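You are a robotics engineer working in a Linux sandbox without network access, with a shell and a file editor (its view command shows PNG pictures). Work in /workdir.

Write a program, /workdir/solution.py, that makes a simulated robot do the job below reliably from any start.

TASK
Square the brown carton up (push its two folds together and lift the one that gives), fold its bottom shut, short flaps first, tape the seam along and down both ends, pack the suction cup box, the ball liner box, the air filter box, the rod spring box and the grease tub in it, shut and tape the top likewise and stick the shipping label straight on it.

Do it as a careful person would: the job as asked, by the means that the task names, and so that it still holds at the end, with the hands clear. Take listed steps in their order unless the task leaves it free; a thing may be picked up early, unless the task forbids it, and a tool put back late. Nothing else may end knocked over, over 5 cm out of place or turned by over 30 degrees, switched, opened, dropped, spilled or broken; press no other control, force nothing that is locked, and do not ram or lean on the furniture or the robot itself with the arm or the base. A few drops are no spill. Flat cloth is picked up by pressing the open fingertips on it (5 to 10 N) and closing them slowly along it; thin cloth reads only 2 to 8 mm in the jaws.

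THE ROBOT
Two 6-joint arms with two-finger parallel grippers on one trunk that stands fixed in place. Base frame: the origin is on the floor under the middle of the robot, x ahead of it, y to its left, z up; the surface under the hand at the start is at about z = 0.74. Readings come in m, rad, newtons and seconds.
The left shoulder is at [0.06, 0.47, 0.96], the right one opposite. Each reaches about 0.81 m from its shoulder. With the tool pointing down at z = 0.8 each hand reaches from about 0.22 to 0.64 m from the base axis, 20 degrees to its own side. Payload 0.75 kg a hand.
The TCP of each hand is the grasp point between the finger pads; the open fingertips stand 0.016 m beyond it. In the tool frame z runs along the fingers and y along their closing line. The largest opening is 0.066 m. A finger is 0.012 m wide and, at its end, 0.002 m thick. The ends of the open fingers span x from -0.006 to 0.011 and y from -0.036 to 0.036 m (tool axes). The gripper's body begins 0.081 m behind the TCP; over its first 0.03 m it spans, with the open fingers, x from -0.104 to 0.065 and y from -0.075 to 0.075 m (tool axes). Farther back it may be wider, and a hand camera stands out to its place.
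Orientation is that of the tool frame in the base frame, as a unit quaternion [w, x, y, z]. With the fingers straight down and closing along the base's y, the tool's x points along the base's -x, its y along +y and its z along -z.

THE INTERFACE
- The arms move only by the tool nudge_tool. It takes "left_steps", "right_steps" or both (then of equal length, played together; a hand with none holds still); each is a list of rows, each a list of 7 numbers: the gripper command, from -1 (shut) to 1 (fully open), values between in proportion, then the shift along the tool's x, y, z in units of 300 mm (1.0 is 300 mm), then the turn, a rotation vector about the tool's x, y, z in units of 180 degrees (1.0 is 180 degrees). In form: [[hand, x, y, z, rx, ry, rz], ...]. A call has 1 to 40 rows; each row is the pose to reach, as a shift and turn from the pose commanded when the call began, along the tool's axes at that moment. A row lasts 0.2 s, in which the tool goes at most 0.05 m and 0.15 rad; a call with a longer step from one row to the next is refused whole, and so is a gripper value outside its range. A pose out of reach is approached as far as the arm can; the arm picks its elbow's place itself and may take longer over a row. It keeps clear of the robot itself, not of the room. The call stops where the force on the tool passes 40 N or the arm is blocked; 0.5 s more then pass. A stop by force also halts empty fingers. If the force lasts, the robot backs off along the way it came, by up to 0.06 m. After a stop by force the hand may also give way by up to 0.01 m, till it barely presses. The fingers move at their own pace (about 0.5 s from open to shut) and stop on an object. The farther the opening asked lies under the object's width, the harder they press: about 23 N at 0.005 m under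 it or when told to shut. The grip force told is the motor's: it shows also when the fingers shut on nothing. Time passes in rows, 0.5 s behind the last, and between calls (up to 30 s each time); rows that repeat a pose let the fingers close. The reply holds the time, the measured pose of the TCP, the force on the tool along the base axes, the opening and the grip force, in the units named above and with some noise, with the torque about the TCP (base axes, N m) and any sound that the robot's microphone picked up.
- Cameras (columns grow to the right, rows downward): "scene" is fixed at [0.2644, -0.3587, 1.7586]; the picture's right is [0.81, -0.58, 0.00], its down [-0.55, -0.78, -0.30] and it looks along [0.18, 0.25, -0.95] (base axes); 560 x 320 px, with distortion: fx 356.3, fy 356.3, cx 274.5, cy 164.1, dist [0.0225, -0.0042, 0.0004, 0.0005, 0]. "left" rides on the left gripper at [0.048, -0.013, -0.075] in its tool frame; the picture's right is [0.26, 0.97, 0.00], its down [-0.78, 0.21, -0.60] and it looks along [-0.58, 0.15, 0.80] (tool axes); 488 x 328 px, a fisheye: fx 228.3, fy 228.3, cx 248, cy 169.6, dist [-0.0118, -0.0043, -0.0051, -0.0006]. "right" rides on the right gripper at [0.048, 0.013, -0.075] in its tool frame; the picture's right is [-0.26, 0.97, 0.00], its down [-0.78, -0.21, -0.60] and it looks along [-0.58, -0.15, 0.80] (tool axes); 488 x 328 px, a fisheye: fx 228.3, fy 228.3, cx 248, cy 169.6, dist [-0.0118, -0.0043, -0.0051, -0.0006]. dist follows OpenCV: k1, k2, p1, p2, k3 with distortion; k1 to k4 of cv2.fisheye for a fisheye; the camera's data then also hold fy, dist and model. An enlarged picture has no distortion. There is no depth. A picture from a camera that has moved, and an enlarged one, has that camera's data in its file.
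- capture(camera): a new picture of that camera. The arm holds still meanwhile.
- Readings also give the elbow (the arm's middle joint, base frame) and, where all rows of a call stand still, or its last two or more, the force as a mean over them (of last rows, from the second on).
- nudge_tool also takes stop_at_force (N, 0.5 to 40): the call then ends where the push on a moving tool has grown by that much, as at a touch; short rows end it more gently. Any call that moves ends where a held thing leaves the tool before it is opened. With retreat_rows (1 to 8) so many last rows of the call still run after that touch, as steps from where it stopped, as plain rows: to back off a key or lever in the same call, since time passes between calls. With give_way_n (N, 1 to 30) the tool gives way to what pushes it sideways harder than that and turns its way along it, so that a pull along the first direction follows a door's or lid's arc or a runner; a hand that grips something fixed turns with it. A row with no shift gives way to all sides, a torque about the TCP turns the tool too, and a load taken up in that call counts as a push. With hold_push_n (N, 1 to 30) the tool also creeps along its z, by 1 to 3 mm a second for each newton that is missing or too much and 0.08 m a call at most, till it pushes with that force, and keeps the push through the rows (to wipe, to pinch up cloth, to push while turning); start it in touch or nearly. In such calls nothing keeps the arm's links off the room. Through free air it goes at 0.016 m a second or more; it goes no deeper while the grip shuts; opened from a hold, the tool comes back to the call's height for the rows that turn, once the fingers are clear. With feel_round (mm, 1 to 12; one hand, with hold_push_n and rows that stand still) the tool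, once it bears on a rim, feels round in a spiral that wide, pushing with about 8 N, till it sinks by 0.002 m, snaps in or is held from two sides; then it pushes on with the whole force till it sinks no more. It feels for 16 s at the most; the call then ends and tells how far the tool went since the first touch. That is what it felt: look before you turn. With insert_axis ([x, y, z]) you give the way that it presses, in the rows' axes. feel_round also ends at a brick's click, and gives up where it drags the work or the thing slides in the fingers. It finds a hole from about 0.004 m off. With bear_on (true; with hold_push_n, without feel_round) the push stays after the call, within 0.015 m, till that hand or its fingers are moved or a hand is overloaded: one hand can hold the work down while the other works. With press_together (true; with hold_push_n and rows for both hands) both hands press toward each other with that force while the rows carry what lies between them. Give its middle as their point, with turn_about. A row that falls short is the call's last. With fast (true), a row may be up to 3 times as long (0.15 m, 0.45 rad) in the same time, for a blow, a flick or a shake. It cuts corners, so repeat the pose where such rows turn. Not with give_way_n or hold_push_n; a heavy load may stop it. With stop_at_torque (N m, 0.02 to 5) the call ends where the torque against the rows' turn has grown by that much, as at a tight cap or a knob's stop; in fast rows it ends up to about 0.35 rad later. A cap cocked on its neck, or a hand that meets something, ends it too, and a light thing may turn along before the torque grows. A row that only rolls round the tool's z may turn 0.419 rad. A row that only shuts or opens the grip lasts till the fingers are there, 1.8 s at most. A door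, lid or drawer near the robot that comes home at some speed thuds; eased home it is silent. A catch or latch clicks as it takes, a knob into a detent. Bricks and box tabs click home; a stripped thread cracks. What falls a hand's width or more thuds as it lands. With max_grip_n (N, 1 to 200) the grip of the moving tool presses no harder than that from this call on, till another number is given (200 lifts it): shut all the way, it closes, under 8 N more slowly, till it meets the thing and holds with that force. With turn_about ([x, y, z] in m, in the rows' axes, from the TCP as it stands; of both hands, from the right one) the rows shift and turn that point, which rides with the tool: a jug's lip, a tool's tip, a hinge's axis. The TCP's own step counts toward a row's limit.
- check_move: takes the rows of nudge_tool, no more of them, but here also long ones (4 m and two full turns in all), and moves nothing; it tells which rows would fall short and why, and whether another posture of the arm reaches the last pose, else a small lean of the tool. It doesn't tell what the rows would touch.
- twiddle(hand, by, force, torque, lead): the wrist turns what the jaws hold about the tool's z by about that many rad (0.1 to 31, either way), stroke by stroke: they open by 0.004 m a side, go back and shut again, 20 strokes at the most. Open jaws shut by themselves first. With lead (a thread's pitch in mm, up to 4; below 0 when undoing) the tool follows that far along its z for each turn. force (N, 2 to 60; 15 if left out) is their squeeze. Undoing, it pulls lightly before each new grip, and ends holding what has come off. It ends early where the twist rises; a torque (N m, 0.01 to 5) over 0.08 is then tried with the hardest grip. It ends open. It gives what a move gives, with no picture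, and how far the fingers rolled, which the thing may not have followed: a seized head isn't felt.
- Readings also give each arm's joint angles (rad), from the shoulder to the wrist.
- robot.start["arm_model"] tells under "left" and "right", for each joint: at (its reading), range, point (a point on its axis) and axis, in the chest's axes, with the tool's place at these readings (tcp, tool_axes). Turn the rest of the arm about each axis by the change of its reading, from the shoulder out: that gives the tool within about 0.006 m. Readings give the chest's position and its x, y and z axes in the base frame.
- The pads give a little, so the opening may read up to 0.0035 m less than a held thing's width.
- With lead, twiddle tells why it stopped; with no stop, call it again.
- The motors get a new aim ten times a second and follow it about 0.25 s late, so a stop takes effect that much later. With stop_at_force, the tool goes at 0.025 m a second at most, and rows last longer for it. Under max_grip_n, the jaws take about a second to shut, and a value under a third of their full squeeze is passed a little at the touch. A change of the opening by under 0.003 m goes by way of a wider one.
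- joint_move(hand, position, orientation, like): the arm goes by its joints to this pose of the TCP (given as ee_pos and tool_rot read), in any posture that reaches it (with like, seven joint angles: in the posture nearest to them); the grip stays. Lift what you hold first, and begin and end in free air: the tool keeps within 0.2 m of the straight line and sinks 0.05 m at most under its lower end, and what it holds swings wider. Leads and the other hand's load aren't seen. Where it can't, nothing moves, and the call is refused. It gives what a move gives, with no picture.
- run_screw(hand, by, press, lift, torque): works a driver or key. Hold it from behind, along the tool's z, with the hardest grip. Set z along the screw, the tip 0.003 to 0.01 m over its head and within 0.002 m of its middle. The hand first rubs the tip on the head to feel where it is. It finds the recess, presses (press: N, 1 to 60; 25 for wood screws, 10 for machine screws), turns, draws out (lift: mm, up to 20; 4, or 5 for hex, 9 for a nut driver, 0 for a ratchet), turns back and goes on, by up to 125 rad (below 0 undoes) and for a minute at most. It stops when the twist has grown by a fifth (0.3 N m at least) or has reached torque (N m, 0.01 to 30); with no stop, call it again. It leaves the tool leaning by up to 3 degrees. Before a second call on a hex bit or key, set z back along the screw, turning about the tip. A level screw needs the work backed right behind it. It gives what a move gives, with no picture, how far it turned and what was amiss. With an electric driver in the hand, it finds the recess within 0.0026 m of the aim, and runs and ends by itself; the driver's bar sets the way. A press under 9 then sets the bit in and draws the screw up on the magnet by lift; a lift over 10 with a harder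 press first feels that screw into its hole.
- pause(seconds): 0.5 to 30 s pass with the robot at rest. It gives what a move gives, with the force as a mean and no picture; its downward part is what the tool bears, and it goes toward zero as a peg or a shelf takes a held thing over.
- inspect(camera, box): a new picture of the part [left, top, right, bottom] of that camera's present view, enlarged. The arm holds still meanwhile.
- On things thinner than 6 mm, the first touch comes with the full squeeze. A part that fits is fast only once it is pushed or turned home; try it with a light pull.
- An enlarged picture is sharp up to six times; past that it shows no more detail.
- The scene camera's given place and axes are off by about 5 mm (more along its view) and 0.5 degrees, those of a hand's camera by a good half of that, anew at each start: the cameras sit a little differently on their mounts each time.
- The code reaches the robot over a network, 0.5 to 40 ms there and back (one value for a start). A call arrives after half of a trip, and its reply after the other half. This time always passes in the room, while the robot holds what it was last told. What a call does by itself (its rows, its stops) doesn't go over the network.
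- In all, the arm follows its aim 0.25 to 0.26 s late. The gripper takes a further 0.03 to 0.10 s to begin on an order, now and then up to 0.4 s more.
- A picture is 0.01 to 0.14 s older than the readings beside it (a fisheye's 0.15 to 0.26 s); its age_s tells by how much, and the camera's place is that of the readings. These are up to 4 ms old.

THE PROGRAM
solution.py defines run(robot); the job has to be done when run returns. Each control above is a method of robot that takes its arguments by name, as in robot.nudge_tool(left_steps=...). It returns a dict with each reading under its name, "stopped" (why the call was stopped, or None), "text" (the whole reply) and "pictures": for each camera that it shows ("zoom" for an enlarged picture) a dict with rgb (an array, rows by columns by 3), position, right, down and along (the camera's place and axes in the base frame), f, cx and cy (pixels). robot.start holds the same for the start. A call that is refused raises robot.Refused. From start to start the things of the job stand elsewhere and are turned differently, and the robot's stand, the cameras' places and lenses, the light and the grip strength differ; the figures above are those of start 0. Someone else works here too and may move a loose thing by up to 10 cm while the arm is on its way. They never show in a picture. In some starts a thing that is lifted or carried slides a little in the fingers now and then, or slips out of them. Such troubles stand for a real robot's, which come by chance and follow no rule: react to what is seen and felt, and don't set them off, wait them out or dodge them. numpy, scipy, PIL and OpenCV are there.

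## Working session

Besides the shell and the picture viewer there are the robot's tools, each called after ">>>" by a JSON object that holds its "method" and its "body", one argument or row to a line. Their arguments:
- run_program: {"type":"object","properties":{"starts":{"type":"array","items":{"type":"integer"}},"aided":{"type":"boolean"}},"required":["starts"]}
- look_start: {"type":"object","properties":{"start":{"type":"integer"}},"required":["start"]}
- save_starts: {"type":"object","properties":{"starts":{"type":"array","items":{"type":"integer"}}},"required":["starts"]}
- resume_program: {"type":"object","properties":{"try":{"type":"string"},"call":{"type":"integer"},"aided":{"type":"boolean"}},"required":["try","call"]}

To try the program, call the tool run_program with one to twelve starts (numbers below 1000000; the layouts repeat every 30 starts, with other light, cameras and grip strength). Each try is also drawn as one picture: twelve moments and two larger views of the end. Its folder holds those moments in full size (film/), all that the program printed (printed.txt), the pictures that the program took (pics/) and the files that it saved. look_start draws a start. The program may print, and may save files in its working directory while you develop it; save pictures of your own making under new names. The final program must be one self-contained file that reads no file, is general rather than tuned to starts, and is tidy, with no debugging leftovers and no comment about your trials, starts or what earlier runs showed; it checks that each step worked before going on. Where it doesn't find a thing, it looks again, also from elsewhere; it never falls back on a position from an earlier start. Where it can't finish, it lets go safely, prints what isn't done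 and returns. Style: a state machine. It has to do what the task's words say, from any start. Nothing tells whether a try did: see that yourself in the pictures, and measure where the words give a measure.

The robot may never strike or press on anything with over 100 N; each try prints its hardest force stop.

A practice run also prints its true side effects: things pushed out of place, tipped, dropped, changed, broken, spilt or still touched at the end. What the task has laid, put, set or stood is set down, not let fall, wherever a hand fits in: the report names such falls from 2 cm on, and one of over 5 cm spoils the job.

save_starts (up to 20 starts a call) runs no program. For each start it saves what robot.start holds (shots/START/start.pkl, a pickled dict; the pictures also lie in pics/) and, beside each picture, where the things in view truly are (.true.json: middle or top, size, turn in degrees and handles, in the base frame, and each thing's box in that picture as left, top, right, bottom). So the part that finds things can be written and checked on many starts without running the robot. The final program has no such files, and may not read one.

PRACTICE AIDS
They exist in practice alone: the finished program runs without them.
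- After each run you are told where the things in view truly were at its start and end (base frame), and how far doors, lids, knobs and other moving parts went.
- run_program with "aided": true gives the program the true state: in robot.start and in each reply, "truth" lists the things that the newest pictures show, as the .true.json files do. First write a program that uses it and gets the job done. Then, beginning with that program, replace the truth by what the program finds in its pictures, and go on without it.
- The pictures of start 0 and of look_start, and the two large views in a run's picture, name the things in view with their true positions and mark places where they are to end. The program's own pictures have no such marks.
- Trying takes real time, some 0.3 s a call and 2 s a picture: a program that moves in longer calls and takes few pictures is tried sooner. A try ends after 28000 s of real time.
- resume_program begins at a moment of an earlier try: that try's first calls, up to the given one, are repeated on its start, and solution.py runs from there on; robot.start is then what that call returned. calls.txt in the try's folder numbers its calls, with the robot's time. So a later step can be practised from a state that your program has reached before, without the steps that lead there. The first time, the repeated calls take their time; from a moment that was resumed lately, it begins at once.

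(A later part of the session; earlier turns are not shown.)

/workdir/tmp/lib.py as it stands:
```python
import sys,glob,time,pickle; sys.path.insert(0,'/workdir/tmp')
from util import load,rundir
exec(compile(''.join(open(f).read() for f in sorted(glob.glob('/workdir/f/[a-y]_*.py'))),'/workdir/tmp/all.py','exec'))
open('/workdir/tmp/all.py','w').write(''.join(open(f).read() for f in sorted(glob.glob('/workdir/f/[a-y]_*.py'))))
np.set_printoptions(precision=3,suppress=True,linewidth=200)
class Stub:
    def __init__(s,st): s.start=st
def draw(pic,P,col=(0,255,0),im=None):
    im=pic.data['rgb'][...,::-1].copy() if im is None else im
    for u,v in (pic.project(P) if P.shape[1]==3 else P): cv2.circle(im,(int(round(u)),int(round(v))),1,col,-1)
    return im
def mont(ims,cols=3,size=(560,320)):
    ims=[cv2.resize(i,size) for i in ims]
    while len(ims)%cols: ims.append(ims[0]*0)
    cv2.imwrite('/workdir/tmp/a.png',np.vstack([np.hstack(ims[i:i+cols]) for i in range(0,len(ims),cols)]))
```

```bash
cd /workdir; wc -l f/*.py; cat tmp/fake.py; cat dev/b.sh; cat dev/x2.py
```

```text
   141 f/a_geometry.py
   320 f/b_arms.py
   123 f/c_things.py
   423 f/d_vision.py
   402 f/e_moves.py
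   364 f/f_bench.py
   520 f/g_job.py
   161 f/z_dev.py
  2454 total
"""kinematic dry run with a perfect robot and perfect eyes: python3 tmp/fake.py START.."""
import sys,os
os.environ['OMP_NUM_THREADS']=os.environ['OPENBLAS_NUM_THREADS']='1'
from lib import *
import traceback
cv2.setNumThreads(1)
LAY=pickle.load(open('/workdir/tmp/LAY.pkl','rb'))
VERB=os.environ.get('V')
class Fake:
    class Refused(Exception): pass
    def __init__(s,n):
        s.start=pickle.load(open(f'/workdir/shots/{n}/start.pkl','rb')); s.r=dict(s.start,stopped=None,text='heard: rip, rip'); s.a={h:Arm(h,s.start) for h in HANDS}; s.t=0; s.worst={}
    def set(s,h,p,R,like=None):
        a=s.a[h]; a.told=(p,R); q=a.kin.nearest(p,R,a.angles if like is None else like)
        if q is None: s.note('unreach',h,-0.001); return
        q=q+SAG*a.kin.torques(q,s.job.arms[h].push); a.angles=q; p,R=a.kin.pose(q); p=p.copy(); p[2]+=max(0,0.74-(p+R@TIP)[2])
        s.r=dict(s.r); s.r[h+'_ee_pos']=p.tolist(); s.r[h+'_tool_rot']=np.roll(Rotation.from_matrix(R).as_quat(),1).tolist(); s.r[h+'_joint angles']=np.insert(q,2,0).tolist()
    def note(s,what,h,g):
        k=(s.job.state+('T' if s.job.turned else ''),what,h[0]); s.worst[k]=min(s.worst.get(k,1),g)
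    def watch(s,h):
        J=s.job; arm=J.arms[h]; q=s.a[h].angles; P=arm.points(q,max(arm.opening,0.05) if J.state in("pack","make_room") else None); o=OTHER[h]
        for nm,B in (('room',[b for b in J.room if b is not J.room[1]]),('arm',J.arms[o].boxes(s.a[o].angles)),('goods',list(J.goods.values())),('gun',placed(GUN_BOXES,*J.gun) if J.gun and J.state not in('take_gun','tape') else []),('feeder',placed([FEEDER],*J.label[:2]) if J.label else [])):
            if B and (g:=Solids(B).gap(P))<0.004 and not(nm=='goods' and J.state in('pack','make_room') and g>-0.008): s.note(nm,h,g)
        if arm.load and P[:,2].min()<TABLE+0.002 and J.state=='tape' and arm.goal[0][1]>-0.35: s.note('table',h,P[:,2].min()-TABLE)
        if abs(q[4])<0.12: s.note('singular',h,abs(q[4])/100)
    def joint_move(s,hand,position,orientation,like):
        s.set(hand,np.array(position),Rotation.from_quat(np.roll(orientation,-1)).as_matrix(),np.delete(like,2)); s.t+=2; return s.r
    def nudge_tool(s,**k):
        told={h:s.a[h].told for h in HANDS}; n=max(len(v) for v in k.values()); s.t+=0.2*n+0.5
        for h,rows in k.items():
            d=np.diff(np.vstack([np.zeros(7),rows]),axis=0)
            if np.linalg.norm(d[:,1:4],axis=1).max()*0.3>0.05 or np.linalg.norm(d[:,4:],axis=1).max()*np.pi>0.15: s.note("longrow",h,0); print("LONG",s.job.state,h,len(rows),(np.linalg.norm(d[:,1:4],axis=1)*300).round(),(np.linalg.norm(d[:,4:],axis=1)*np.pi).round(2))
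        for i in range(n):
            for h in HANDS:
                if h+'_steps' in k:
                    r=np.array(k[h+'_steps'][i]); p0,R0=told[h]; s.set(h,p0+R0@r[1:4]*0.3,R0@rmat(r[4:]*np.pi)); s.r[h+'_grip_width']=(r[0]+1)/2*OPEN
                    if i%3==2 or i==n-1: s.watch(h)
        return s.r
    def inspect(s,**k): s.t+=0.5; return {'pictures':{'zoom':s.start['pictures']['scene']}}
class Dry(Job):
    TRIES=1
    def shown(s,*a,**k): return s.view
    def seek(s,name,fit,boxes,free=HANDS,allowed=0.03):
        s.look(outline_of(boxes),0.03,free,allowed)
        if name=='flat carton': return s.tube or Tube(*s.L['flat'])
        if name=='opened carton': return s.tube
        if name=='carton': return s.carton
        if name=='tape gun': return s.gun or s.L['gun']
        if name=='label': x,y,w=s.L['label']; return Box(V(x,y,LABEL_Z),rotz(w),LABEL_HALF)
        g=[g for g in GOODS if g.name==name][0]; return s.goods.get(g) or good_box(g,*s.L['goods'][name])
    def learn(s,*a): return 0
    def has_moved(s,*a): return False
    def check_held(s,*a): pass
    def check_gun(s): pass
    def let_go(s): pass
    def square_up(s):
        try: return super().square_up()
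        except Trouble as e:
            if "give" not in str(e): raise
            s.play(raising_walls(s.tube)); s.tube=opened(s.tube); return "stand_up"
    def shift(s,good,hand,grasp,goal):
        s.log.append(f'{good.tint}:{hand[0]}{grasp.lean}/{grasp.roll}'); super().shift(good,hand,grasp,goal)
    def slide_flat(s):
        if s.flat_goal!=s.tube: s.log.append(f'slide{np.round((s.flat_goal.middle-s.tube.middle)[:2]*100).astype(int)}{s.flat_goal.yaw-s.tube.yaw:.0f}')
        return super().slide_flat()
STATES=['survey','show_fingers','touch_table','make_room','slide_flat','square_up','stand_up','fold_short','fold_long','take_gun','tape','turn_over','spread','pack','gather','take_label','lay_label']
def timed(name,f):
    def g(s):
        s.state=name; t=time.time()
        try: return f(s)
        finally: s.cpu[name]=s.cpu.get(name,0)+time.time()-t
    return g
for nm in STATES:
    if hasattr(Dry,nm): setattr(Dry,nm,timed(nm,getattr(Dry,nm)))
import lib
lib.fit_good=lambda *a:None
lib.fit_seat=lambda *a:DROOPED
def dry(n,state='survey'):
    L=LAY[n]; room=[Box(*b) for b in (LAY[4] if n in (12,14) else L)['room']]; left={7:0.28}.get(n,L['left'])
    if n==7: room[:4]=[Box(*b) for b in LAY[6]['room'][:4]]
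    lib.fit_room=lambda p:(L['near'],left,room)
    F=Fake(n); J=Dry(F); J.L=L; J.log=[]; J.cpu={}; F.job=J; J.state='x'
    print(f'--- {n}',end=' ',flush=True)
    try: J.run(state)
    except Exception: traceback.print_exc()
    print('   t',round(F.t),' '.join(J.log),'| cpu',{k:round(v) for k,v in J.cpu.items() if v>3}, round(sum(J.cpu.values())))
    if F.worst: print('   ',' '.join(f"{'.'.join(k)}={v*1000:.0f}" for k,v in F.worst.items()),flush=True)
    return J
if __name__=='__main__':
    for n in sys.argv[1:]: dry(int(n))
#!/bin/bash
# build the development solution.py from f/ plus the given files
cd /workdir; cat f/[a-y]_*.py f/z_dev.py "$@" > solution.py; python3 -m py_compile solution.py && echo built
Dev.TRIES = 2
LIMIT = 2100
```

```bash
cd /workdir; cat f/g_job.py
```

```text
# ---------------------------------------------------------------- the job, as a state machine

class Job(Bench):
    """Each state looks at what it works on, does its part, checks it and names the next state."""

    TRIES = 4
    AFTER_TROUBLE = {'slide_flat': 'make_room', 'square_up': 'make_room', 'fold_right': 'fold_left', 'hold_flaps': 'fold_left',
                     'tape': 'fold_left'}
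    LEFT_HOLDS_ON = 'take_gun', 'lay_label'

    def __init__(self, robot):
        super().__init__(robot)
        self.shots, self.flat_goal, self.packed = [], None, []
        self.turned, self.seat, self.gun_place, self.label_grip = False, None, None, None
        self.push_wanted = 18.5

    def run(self, state='survey'):
        failures = Counter()
        for _ in range(150):
            try:
                state = getattr(self, state)()
            except Trouble as trouble:
                print(f'{state}: {trouble}')
                stage = state, self.turned, len(self.packed)
                failures[stage] += 1
                self.let_go(['right'] if state in self.LEFT_HOLDS_ON and failures[stage] < self.TRIES else HANDS)
                if failures[stage] >= self.TRIES:
                    break
                state = self.AFTER_TROUBLE.get(state, state)
            if state == 'done':
                print('The carton is packed, taped and labelled.')
                return
        print(f'Not done: the job stopped at "{state}" on the carton\'s {"top" if self.turned else "bottom"}.')

    def let_go(self, hands):
        """Put down the gun, free the hands and take them out of the way."""
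        for hand in hands:
            arm = self.arms[hand]
            for _ in range(2):
                try:
                    if hand == 'right' and self.seat and arm.width > 0.015:
                        self.arms.move(0.06, right=raised(arm.goal, 0.04))
                        self.put_gun_back()
                    arm.load, self.seat = [], None if hand == 'right' else self.seat
                    if arm.goal[0][2] < 1.02:
                        self.arms.grip(hand, min(OPEN, max(arm.opening, arm.width + 0.012)), 3)
                        p, R = arm.goal
                        back = p - 0.04 * R[:, 2] + 0.01 * UP
                        self.arms.move(0.06, **{hand: [(back, R), (back + 0.05 * UP, R)]})
                except Trouble as trouble:
                    print(f'letting go: {trouble}')
                try:
                    self.go(hand, self.parks(hand)[0])
                    break
                except Trouble as trouble:
                    print(f'letting go: {trouble}')

    # ---- where the carton is worked on

    def standing_place(self):
        return Carton(max(0.41, self.near + 0.11), -0.115, 102, 0, 0, 0, 0, 0, Carton.ON_FLAPS)

    def closing_place(self, top):
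        if top:
            return self.packing_place()._replace(x=0.425, y=-0.14, yaw=144)
        return self.standing_place()._replace(x=max(0.385, self.near + 0.08), y=-0.15, yaw=145)

    def packing_place(self):
        return Carton(max(0.41, self.near + 0.1), -0.155, 128, 0, 0, 0, 0, 0, Carton.ON_BOTTOM)

    # ---- states

    def survey(self):
        self.near, self.left, self.room = fit_room(self.look(outline_of([WORK_AREA]), 1, allowed=0))
        self.find_goods()
        self.find_label()
        self.find_gun()
        self.find_flat()
        self.extra = [block((0.25, 0.7), (-0.5, 0.3), (TABLE, 0.77))]
        return 'show_fingers'

    def show_fingers(self):
        self.shots = []
        for hand in HANDS:
            arm = self.arms[hand]
            for posture in self.showing_postures(hand):
                self.go(hand, posture)
                self.arms.grip(hand, OPEN, 1)
                self.shots.append((hand, arm.angles, arm.width, self.shown(self.enlarged(arm.tip[None], 0.075), masked=False)))
            self.go(hand, self.parks(hand)[0])
        self.learn(self.shots, [], 0.022)
        if self.learn(self.shots, [], 0.003) > 0.002:
            raise Trouble('the fingertips do not show where the joints put them')
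        self.extra = []
        return 'touch_table'

    def touch_table(self):
        self.find_goods()
        self.find_flat()
        touches = []
        for hand in HANDS:
            for key in self.touching_keys(hand):
                self.perform([stroke(0.12, **{hand: [raised(key, 0.1), raised(key, 0.03)]})], **{hand: 1})
                self.touch(hand, key)
                touches.append((hand, self.arms[hand].angles))
                self.arms.move(**{hand: raised(key, 0.1)})
            self.go(hand, self.parks(hand)[0])
        self.learn(self.shots, touches, 0.002)
        self.shots = []
        return 'make_room'

    def make_room(self):
        """Choose where to open the carton, and move the goods that would be in the way or out of reach later on."""
        self.find_goods()
        self.find_gun()
        self.find_flat()
        packing = self.packing_place()._replace(left=SPREAD_REST, right=SPREAD_REST)
        later = [Box(place.centre + UP * TABLE, rotz(place.yaw), V(HALF_LENGTH + 0.02, half, 0.05))
                 for place, half in ((self.standing_place(), HALF_WIDTH + 0.02), (self.closing_place(False), HALF_WIDTH + 0.035),
                                     (packing, HALF_WIDTH + 0.075))]
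        self.flat_goal, swept = self.place_to_open(later)
        taken = swept + later

        def merit(good, box):
            """How well a good could be taken from a place when its turn comes, or None."""
            solids = Solids(self.room + placed([FEEDER], *self.label[:2]) + [self.label] + packing.bulk() + [
                self.goods[other] for other in GOODS[GOODS.index(good) + 1:]])
            ways = self.grasps('right', good, box, solids, packing_grasps(good)) or \
                self.grasps('left', good, box, solids, relay_grasps(good))
            return ways[0][0] if ways else None

        for _ in range(2 * len(GOODS)):
            blocking = [good for good in GOODS if Solids(taken).gap(good_shape(good, self.goods[good])) < 0]
            amiss = blocking + [good for good in GOODS if good not in blocking and merit(good, self.goods[good]) is None]
            if not amiss or not self.shift_one(amiss, taken, merit):
                break
            self.find_goods()
        if blocking:
            raise Trouble(f'there is no way to move the {blocking[0].name}')
        return 'slide_flat'

    def shift_one(self, goods, taken, merit):
        """Move one of these goods, or else a neighbour that hems one in; whether there was a way."""
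        around = [self.goods[good]._replace(half=V(0.07, 0.07, 0.05)) for good in goods]
        neighbours = [good for good, box in self.goods.items() if good not in goods and Solids(around).gap(corners(box)) < 0]
        for good in goods + neighbours:
            if way := self.plan_shift(good, HANDS, taken + around * (good in neighbours), merit):
                self.shift(good, *way)
                return True
        return False

    def place_to_open(self, later):
        """The place for the flat carton that needs the least moving of it and of the goods, and the room that it sweeps."""
        flat, gun = self.tube, Solids(placed(GUN_BOXES, *self.gun))
        fixed = Solids(self.room[2:] + placed([FEEDER], *self.label[:2]) + placed(GUN_BOXES, *self.gun))
        shapes = [shape for good, box in self.goods.items() if Solids(later).gap(shape := good_shape(good, box)) > 0]

        def slab(tube, margin):
            return Box(tube.middle, rotz(tube.yaw), FLAT_HALF + V(margin, margin, 0.03))

        def sweep(goal):
            way = [slab(mix(flat, goal, share), 0.008) for share in (0.5, 1)] if goal != flat else []
            return way + [Box(goal.fold - goal.along * 0.027, rotz(goal.yaw), V(0.048, 0.066, 0.05))]

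        def rim(tube):
            return skin(slab(tube, 0)._replace(half=FLAT_HALF * FLAT), 0.04) + UP * 0.004

        options = []
        for (dx, dy), turn in itertools.product(grid(0.12, 0.015), range(-45, 46, 5)):
            yaw = flat.yaw + turn
            goal = Tube(*(flat.middle + V(dx, dy, 0) - heading(yaw) * norm((flat.middle - flat.fold) * FLAT))[:2].tolist(), yaw, flat.angle)
            if math.hypot(dx, dy) < 0.001 and not turn:
                options.append((-0.4, flat))
            elif -105 < yaw < -60 and min(goal.x, (goal.fold + goal.along * 0.4)[0]) > self.near + 0.07:
                options.append((10 * math.hypot(dx, dy) + abs(turn) / 40, goal))
        found, room = [], min(0.006, fixed.gap(rim(flat)))
        for cost, goal in sorted(options):
            if found and cost > min(found)[0]:
                break
            margin = 0.004 if goal == flat or self.flat_goal else 0.012
            if self.strength(goal) < self.push_wanted + 100 * margin or gun.gap(hand_points(*beside_folds(goal, 0)[1][:3])) < margin or \
                    min(fixed.gap(rim(mix(flat, goal, share))) for share in (0.5, 1)) < room - 1e-6:
                continue
            solids = Solids(sweep(goal))
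            cost += sum(solids.gap(shape) < 0 for shape in shapes)
            if found and cost > min(found)[0]:
                continue
            tube = opened(goal)
            works = [[together(0, [beside_folds(goal, 0)])] + raising_walls(goal), standing(tube, self.standing_place())]
            works += [dragging(flat, goal, self.arms.shoulders)] if goal != flat else []
            if all(map(self.reaches, works)):
                found.append((cost, goal))
        if not found:
            raise Trouble('there is no place to open the carton')
        return min(found)[1], sweep(min(found)[1])

    def slide_flat(self):
        if self.flat_goal == self.tube:
            return 'square_up'
        self.perform(dragging(self.tube, self.flat_goal, self.arms.shoulders), left=0, right=0)
        self.tube = self.flat_goal
        return 'make_room'

    def strength(self, flat):
        return min(self.arms[hand].strength(key[0], flat.along) for hand, key in zip(HANDS, beside_folds(flat, 0)))

    def square_up(self):
        flat, arms = self.tube, self.arms
        start = [together(0.12, [beside_folds(flat, 0.1), beside_folds(flat, 0.03)])]
        self.approach(start + [together(0, [squeezing(flat, (0, 0), 0, 0)])] + raising_walls(flat), left=0, right=0)
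        self.play(start)
        floors = []
        for hand, key in zip(HANDS, beside_folds(flat, 0)):
            self.touch(hand, key)
            floors.append(arms[hand].tip[2] - TABLE)
            arms.move(0.03, **{hand: raised(key, floors[-1] + 0.001)})
        if max(map(abs, floors)) > 0.006:
            raise Trouble('a finger came down on the carton')
        self.play([stroke(0.02, left=fold_key(flat, 'left', -0.016, floors[0] - 0.002, press=5)),
                   together(0.02, [squeezing(flat, floors, 8, 0)], 2)])
        strength = min(self.strength(flat), 30)
        for push in np.linspace(15, strength, math.ceil((strength - 15) / 4) + 1):
            self.play([together(0.03, [squeezing(flat, floors, 9, 0.03), squeezing(flat, floors, push, 0.03)], 2)])
            span = norm(arms.left.tip - arms.right.tip)
            self.play([together(0.025, [squeezing(flat, floors, push, 0.065)], 2)])
            if norm(arms.left.tip - arms.right.tip) < span - 0.004:
                break
        else:
            self.play([together(0.03, [squeezing(flat, floors, 7, 0.065), squeezing(flat, floors, 7, 0.004), beside_folds(flat, 0.005)])])
            self.push_wanted = min(strength + 3, 25)
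            raise Trouble('the fold did not give')
        self.play(raising_walls(flat, floors))
        self.tube = opened(flat)
        return 'stand_up'

    def stand_up(self):
        self.find_tube()
        goal = self.standing_place()
        strokes = standing(self.tube, goal)
        self.approach(strokes, left=0, right=0)
        self.play(strokes)
        self.tube, self.carton = None, goal
        return 'fold_short'

    def align(self, goal):
        """Slide the standing carton to a place."""
        for allowed in (0.008, 0.014, 0.022):
            if norm(self.carton.centre - goal.centre) < allowed and abs(self.carton.yaw - goal.yaw) < 300 * allowed:
                return
            goal = self.carton._replace(x=goal.x, y=goal.y, yaw=goal.yaw)
            strokes = pulling(self.carton, goal)
            self.approach(strokes, right=1)
            self.play(strokes[:2])
            self.carton = goal
            self.play(strokes[2:])
            self.find_carton()

    def fold_short(self):
        self.find_carton()
        if not self.reaches(folding_short(self.carton)):
            self.align(self.standing_place())
        self.perform(folding_short(self.carton), left=0, right=0)
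        self.carton = self.carton._replace(near=SHORT_REST, far=SHORT_REST, skew=self.carton.skew / 3)
        self.find_carton(near=(0, 76), far=(0, 76))
        if min(self.carton.near, self.carton.far) < 45:
            raise Trouble('a short flap did not stay folded')
        return 'fold_left'

    def fold(self, side, stages):
        """Play the stages of folding a long flap, and keep track of where it would spring back to."""
        for strokes, rest in zip(stages, (-90, 8, 35)):
            self.carton = self.carton._replace(**{side: max(getattr(self.carton, side), rest)})
            self.play(strokes)
        self.carton = self.carton._replace(near=90, far=90, **{side: 90})

    def fold_left(self):
        """The right hand ends up on the left flap; flaps that have been shut before only need pressing down."""
        shut = [side for side in ('left', 'right') if getattr(self.carton, side) >= SHUT_REST]
        self.carton = self.carton._replace(**dict.fromkeys(shut, SHUT_REST))
        self.find_carton()
        if 'right' in shut:
            self.perform(pressing(self.carton, 0, 0.018, OPEN), right=1)
            self.carton = self.carton._replace(left=90, right=90)
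            return 'hold_flaps'
        self.align(self.closing_place(self.turned))
        if shut:
            self.perform(pressing(self.carton, 0.032, 0.012, 0), right=1)
            self.carton = self.carton._replace(left=90)
        else:
            stages = folding_left(self.carton)
            self.approach(sum(stages, []) + folding_right(self.carton, self.arms.right.goal)[0], right=1, left=-1)
            self.fold('left', stages)
        return 'fold_right'

    def fold_right(self):
        self.find_carton(free=[])
        stages = folding_right(self.carton, self.arms.right.goal)
        self.approach(sum(stages, []), left=-1)
        self.fold('right', stages)
        return 'hold_flaps'

    def hold_flaps(self):
        """The left hand takes the flaps over; both hands first slide the carton back if it has strayed too far for the gun."""
        self.find_carton(free=['left'])
        carton, goal = self.carton, self.closing_place(self.turned)
        self.perform(straddling(carton), left=1)
        if not self.taping_way(carton, DROOPED._replace(droop=54)):
            self.carton = carton._replace(x=goal.x, y=goal.y, yaw=goal.yaw)
            self.play(carrying([self.arms[hand].goal for hand in HANDS], carton, self.carton))
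        self.arms.move(0.1, right=[raised(self.arms.right.goal, 0.058), flap_press(self.carton, -0.1, 0.1, OPEN)])
        return 'take_gun'

    def taping_way(self, carton, seat):
        """The least leans with which the gun gets up the far end and the left hand steadies the carton, or None."""
        tilt = next((tilt for tilt in (0, 4, 8, 12) if self.reaches(sum(taping(carton, seat, tilt), []), 1, -0.1)), None)
        lean = next((lean for lean in (55, 64, 72) if self.reaches(steadying(carton, lean), 1, -0.1)), None)
        return None if None in (tilt, lean) else (tilt, lean)

    def take_gun(self):
        self.find_gun(free=['right'])
        arm, (p, R) = self.arms.right, self.gun
        waist = bearing(PICKED.tool(p, R)[0] - arm.kin.shoulder)
        twist, middle = max(0, waist + 9 - bearing(R[:, 0])), p + R @ V(PICKED.along, 0.035, 0)
        self.gun_place = place = middle + rotz(twist) @ (p - middle), rotz(twist) @ R
        key = (*gun_arc(place, 0, 0), 0.055)
        lift = [gun_arc(place, angle, angle / 4) for angle in range(10, 61, 10)]
        self.approach([stroke(0, right=[raised(key, 0.1), key, *lift])], right=1)
        self.arms.move(right=raised(key, 0.045), hold=1)
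        shift = self.correction('tape gun', p, gun_shift(self.view_from('right'), p, R))
        self.gun_place = place[0] + shift, place[1]
        key, *lift = [(point + shift, axes) for point, axes, *_ in (key, *lift)]
        self.arms.settle('right')
        self.arms.move(0.04, right=[raised(key, 0.042), key], hold=1)
        self.arms.settle('right')
        self.arms.grip('right', 0)
        self.check_gun()
        self.arms.limit_grip('right', 23)
        self.arms.move(0.08, right=lift)
        self.seat = DROOPED
        arm.load = placed(GUN_BOXES, *self.seat.gun(np.zeros(3), np.eye(3)))
        self.arms.glide('right', arm.aim - V(0, 0.2, 0, 0, 0, 0))
        self.arms.limit_grip('right', 200)
        self.check_gun()
        self.gun = None
        return 'tape'

    def check_gun(self):
        if not 0.017 < self.arms.right.width < 0.026:
            self.seat, self.arms.right.load = None, []
            raise Trouble('the tape gun is not in the hand')

    def measure_seat(self):
        """Show the gun to the scene camera, to learn how it sits in the hand."""
        arm, options = self.arms.right, []
        solids = Solids(self.obstacles() + self.arms.left.boxes())
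        for x, y, z, yaw, lean in itertools.product((0.44, 0.52), (-0.44, -0.36, -0.28), (0.9, 0.97), (130, 160), (30, 50, 70)):
            p, R = gun_upright(V(x, y, z), heading(yaw), lean)
            q = self.posture('right', [self.seat.tool(p, R)], 1)[0]
            if q is not None and arm.kin.ease(q) > 0.1 and solids.gap(arm.points(q)) > 0.03:
                points = p + np.vstack([shape for _, shape in GUN_LOOKS]) @ R.T
                uv = self.view.project(points)
                hidden = Solids(arm.boxes(q, bare=True) + self.arms.left.boxes()).hide(points, self.view.eye, 0.005)
                lost = (hidden | (uv < 5).any(1) | (uv > self.view.size - 5).any(1)).mean()
                options.append((lost - 0.3 * unit(self.view.eye - p) @ R[:, 2], tuple(q)))
        for _, q in sorted(options)[:2]:
            self.go('right', V(*q))
            self.arms.grip('right', 0, 2)
            picture = self.shown(self.enlarged(outline_of(placed(GUN_BOXES, *self.seat.gun(*arm.pose))), 0.03), masked=False)
            if seat := fit_seat(picture, arm.pose):
                self.seat = seat
                arm.load = placed(GUN_BOXES, *seat.gun(np.zeros(3), np.eye(3)))
                return
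        raise Trouble('the tape gun is not to be seen in the hand')

    def roll(self, strokes):
        """Play strokes of the gun; how often the tape was heard to come off the roll."""
        self.arms.heard.clear()
        self.play(strokes)
        return self.arms.heard.count('rip')

    def tape(self):
        """Roll the tape on, and go over it again harder while too little was heard to run on an end or on the top."""
        self.measure_seat()
        laid = np.zeros(3)
        for extra in (0, 3):
            self.find_carton(free=[])
            carton, way = self.carton, self.taping_way(self.carton, self.seat)
            if not way:
                raise Trouble('the seam is out of reach')
            far, corner, top, near = taping(carton, self.seat, way[0], extra)
            self.approach(far + corner + top + near, right=1)
            self.arms.settle('right')
            laid[:2] += self.roll(far), self.roll(corner)
            if not extra:
                p, R = self.arms.left.goal
                self.arms.move(0.08, left=[(p + UP * 0.05, R), (p + UP * 0.08 + carton.along * 0.05 + carton.across * 0.12, R)])
                self.perform(steadying(carton, way[1]), left=1)
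            laid[1:] += self.roll(top), self.roll(near)
            self.check_gun()
            if (laid >= (3, 10, 3)).all():
                break
        self.arms.move(0.08, left=raised(self.arms.left.goal, 0.1))
        self.put_gun_back()
        if (laid < (1, 7, 1)).any():
            raise Trouble('the tape did not run off the roll')
        return 'take_label' if self.turned else 'turn_over'

    def put_gun_back(self):
        lower = [gun_arc(self.gun_place, angle, max(0, angle - 40) / 2) for angle in (55, 45, 40, 30, 20, 10, 5, 0)]
        self.approach([stroke(0, right=[raised(lower[0], 0.06), *lower])], right=1)
        self.arms.move(0.06, right=lower, hold=1)
        self.arms.grip('right', 0.05)
        self.gun, self.seat, self.arms.right.load = self.gun_place, None, []
        self.arms.move(right=raised(lower[-1], 0.12))

    def turn_over(self):
        self.find_carton()
        goal = self.packing_place()._replace(skew=-self.carton.skew)
        self.perform(turning_over(self.carton, goal), left=0, right=0)
        self.carton, self.turned = goal, True
        return 'spread'

    def spread(self):
        self.find_carton()
        self.perform(spreading(self.carton), left=0, right=0)
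        self.carton = self.carton._replace(left=SPREAD_REST, right=SPREAD_REST)
        self.find_carton(left=(-76, 0), right=(-76, 0))
        if max(self.carton.left, self.carton.right) > -40:
            raise Trouble('a long flap did not stay out')
        self.carton = self.carton._replace(left=SPREAD_REST, right=SPREAD_REST)
        return 'pack'

    def pack(self):
        """Put the next good in its slot; the left hand first brings over one that the right hand cannot take."""
        def ways(good, box):
            return self.grasps('right', good, box, Solids(self.obstacles(but=good)), packing_grasps(good))

        good = GOODS[len(self.packed)]
        for _ in range(3):
            self.find_good(good)
            if found := ways(good, self.goods[good]):
                break
            way = self.plan_shift(good, ['left'], [], lambda good, box: (ways(good, box) or [[None]])[0][0])
            if not way:
                raise Trouble(f'there is no way to bring the {good.name} over')
            self.shift(good, *way)
            self.go('left', self.parks('left')[0])
        else:
            raise Trouble(f'the {good.name} is still out of reach')
        self.find_carton(free=['left'])
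        x, y, turn, lean, roll = good.slot
        place = self.carton.centre + rotz(self.carton.yaw) @ V(x, y, 0) / 1000
        slot = good_box(good, *place[:2], self.carton.yaw, TABLE + 0.011 + abs(sind(roll)) * good.size[1] / 2000)
        key = good_key(slot, Grasp(turn, lean, roll))
        self.take('right', good, found[0][1])
        self.put('right', good, key, 0.985 - key[0][2], min(OPEN, good.size[1] / 1000 + 0.008))
        self.packed.append(good)
        return 'pack' if len(self.packed) < len(GOODS) else 'gather'

    def gather(self):
        self.find_carton()
        self.perform(gathering(self.carton), left=0, right=0)
        self.carton = self.carton._replace(left=GATHERED_REST, right=GATHERED_REST)
        self.find_carton(left=(-70, 0), right=(-70, 0))
        if min(self.carton.left, self.carton.right) < -40:
            raise Trouble('a long flap is still out')
        self.carton = self.carton._replace(left=GATHERED_REST, right=GATHERED_REST)
        return 'fold_short'

    def take_label(self):
        self.find_carton()
        self.find_label()

        def room(grip):
            swing, peel_bend, lay_bend = grip
            return min(0.008, self.room_for('left', peeling(self.label, swing), self.obstacles(but='label'), peel_bend),
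                       self.room_for('left', sum(labelling(self.carton, swing), []), self.room, lay_bend)) - 0.006 * (peel_bend != lay_bend)

        self.label_grip = swing, bend, _ = max(itertools.product((0, 10, -10, 20, -20, 30, -30, 40), (-1, 1), (-1, 1)), key=room)
        strokes = peeling(self.label, swing)
        self.approach(strokes, left=bend)
        self.play(strokes[:1])
        self.arms.settle('left')
        self.play(strokes[1:])
        if fit_label(self.look(corners(self.label), 0.03, free=['right'])):
            raise Trouble('the label is still on its feeder')
        p, R = self.arms.left.goal
        self.arms.left.load = [Box(TIP + (self.label.axes[:, 0] * 0.04 - UP * 0.035) @ R, R.T @ self.label.axes, V(0.045, 0.038, 0.035))]
        return 'lay_label'

    def lay_label(self):
        swing, _, bend = self.label_grip
        laying, leaving = labelling(self.carton, swing)
        self.approach(laying + leaving, left=bend)
        self.play(laying[:1])
        self.arms.settle('left')
        self.play(laying[1:])
        self.arms.left.load = []
        self.perform(leaving, right=1)
        return 'press_label'

    def press_label(self):
        self.find_carton()
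        carton = self.carton
        top = Box(carton.at(), rotz(carton.yaw), V(HALF_LENGTH, HALF_WIDTH, 0))
        label = self.seek('label', lambda picture, _: fit_label(picture, carton.crease + CARD), [top])
        if abs(wrap(bearing(label.axes[:, 0]) - carton.yaw, 180)) > 10 or norm((label.centre - top.centre) * FLAT) > 0.08:
            raise Trouble('the label does not lie straight on the carton')
        middle = label.centre * FLAT + UP * carton.crease
        self.perform([part for along in (0.024, 0.046, 0, -0.042) for part in dabbing(middle + carton.along * along, carton.along)], right=1)
        for hand in HANDS:
            self.go(hand, self.parks(hand)[0])
        return 'done'


def run(robot):
    cv2.setNumThreads(1)
    Job(robot).run()
```

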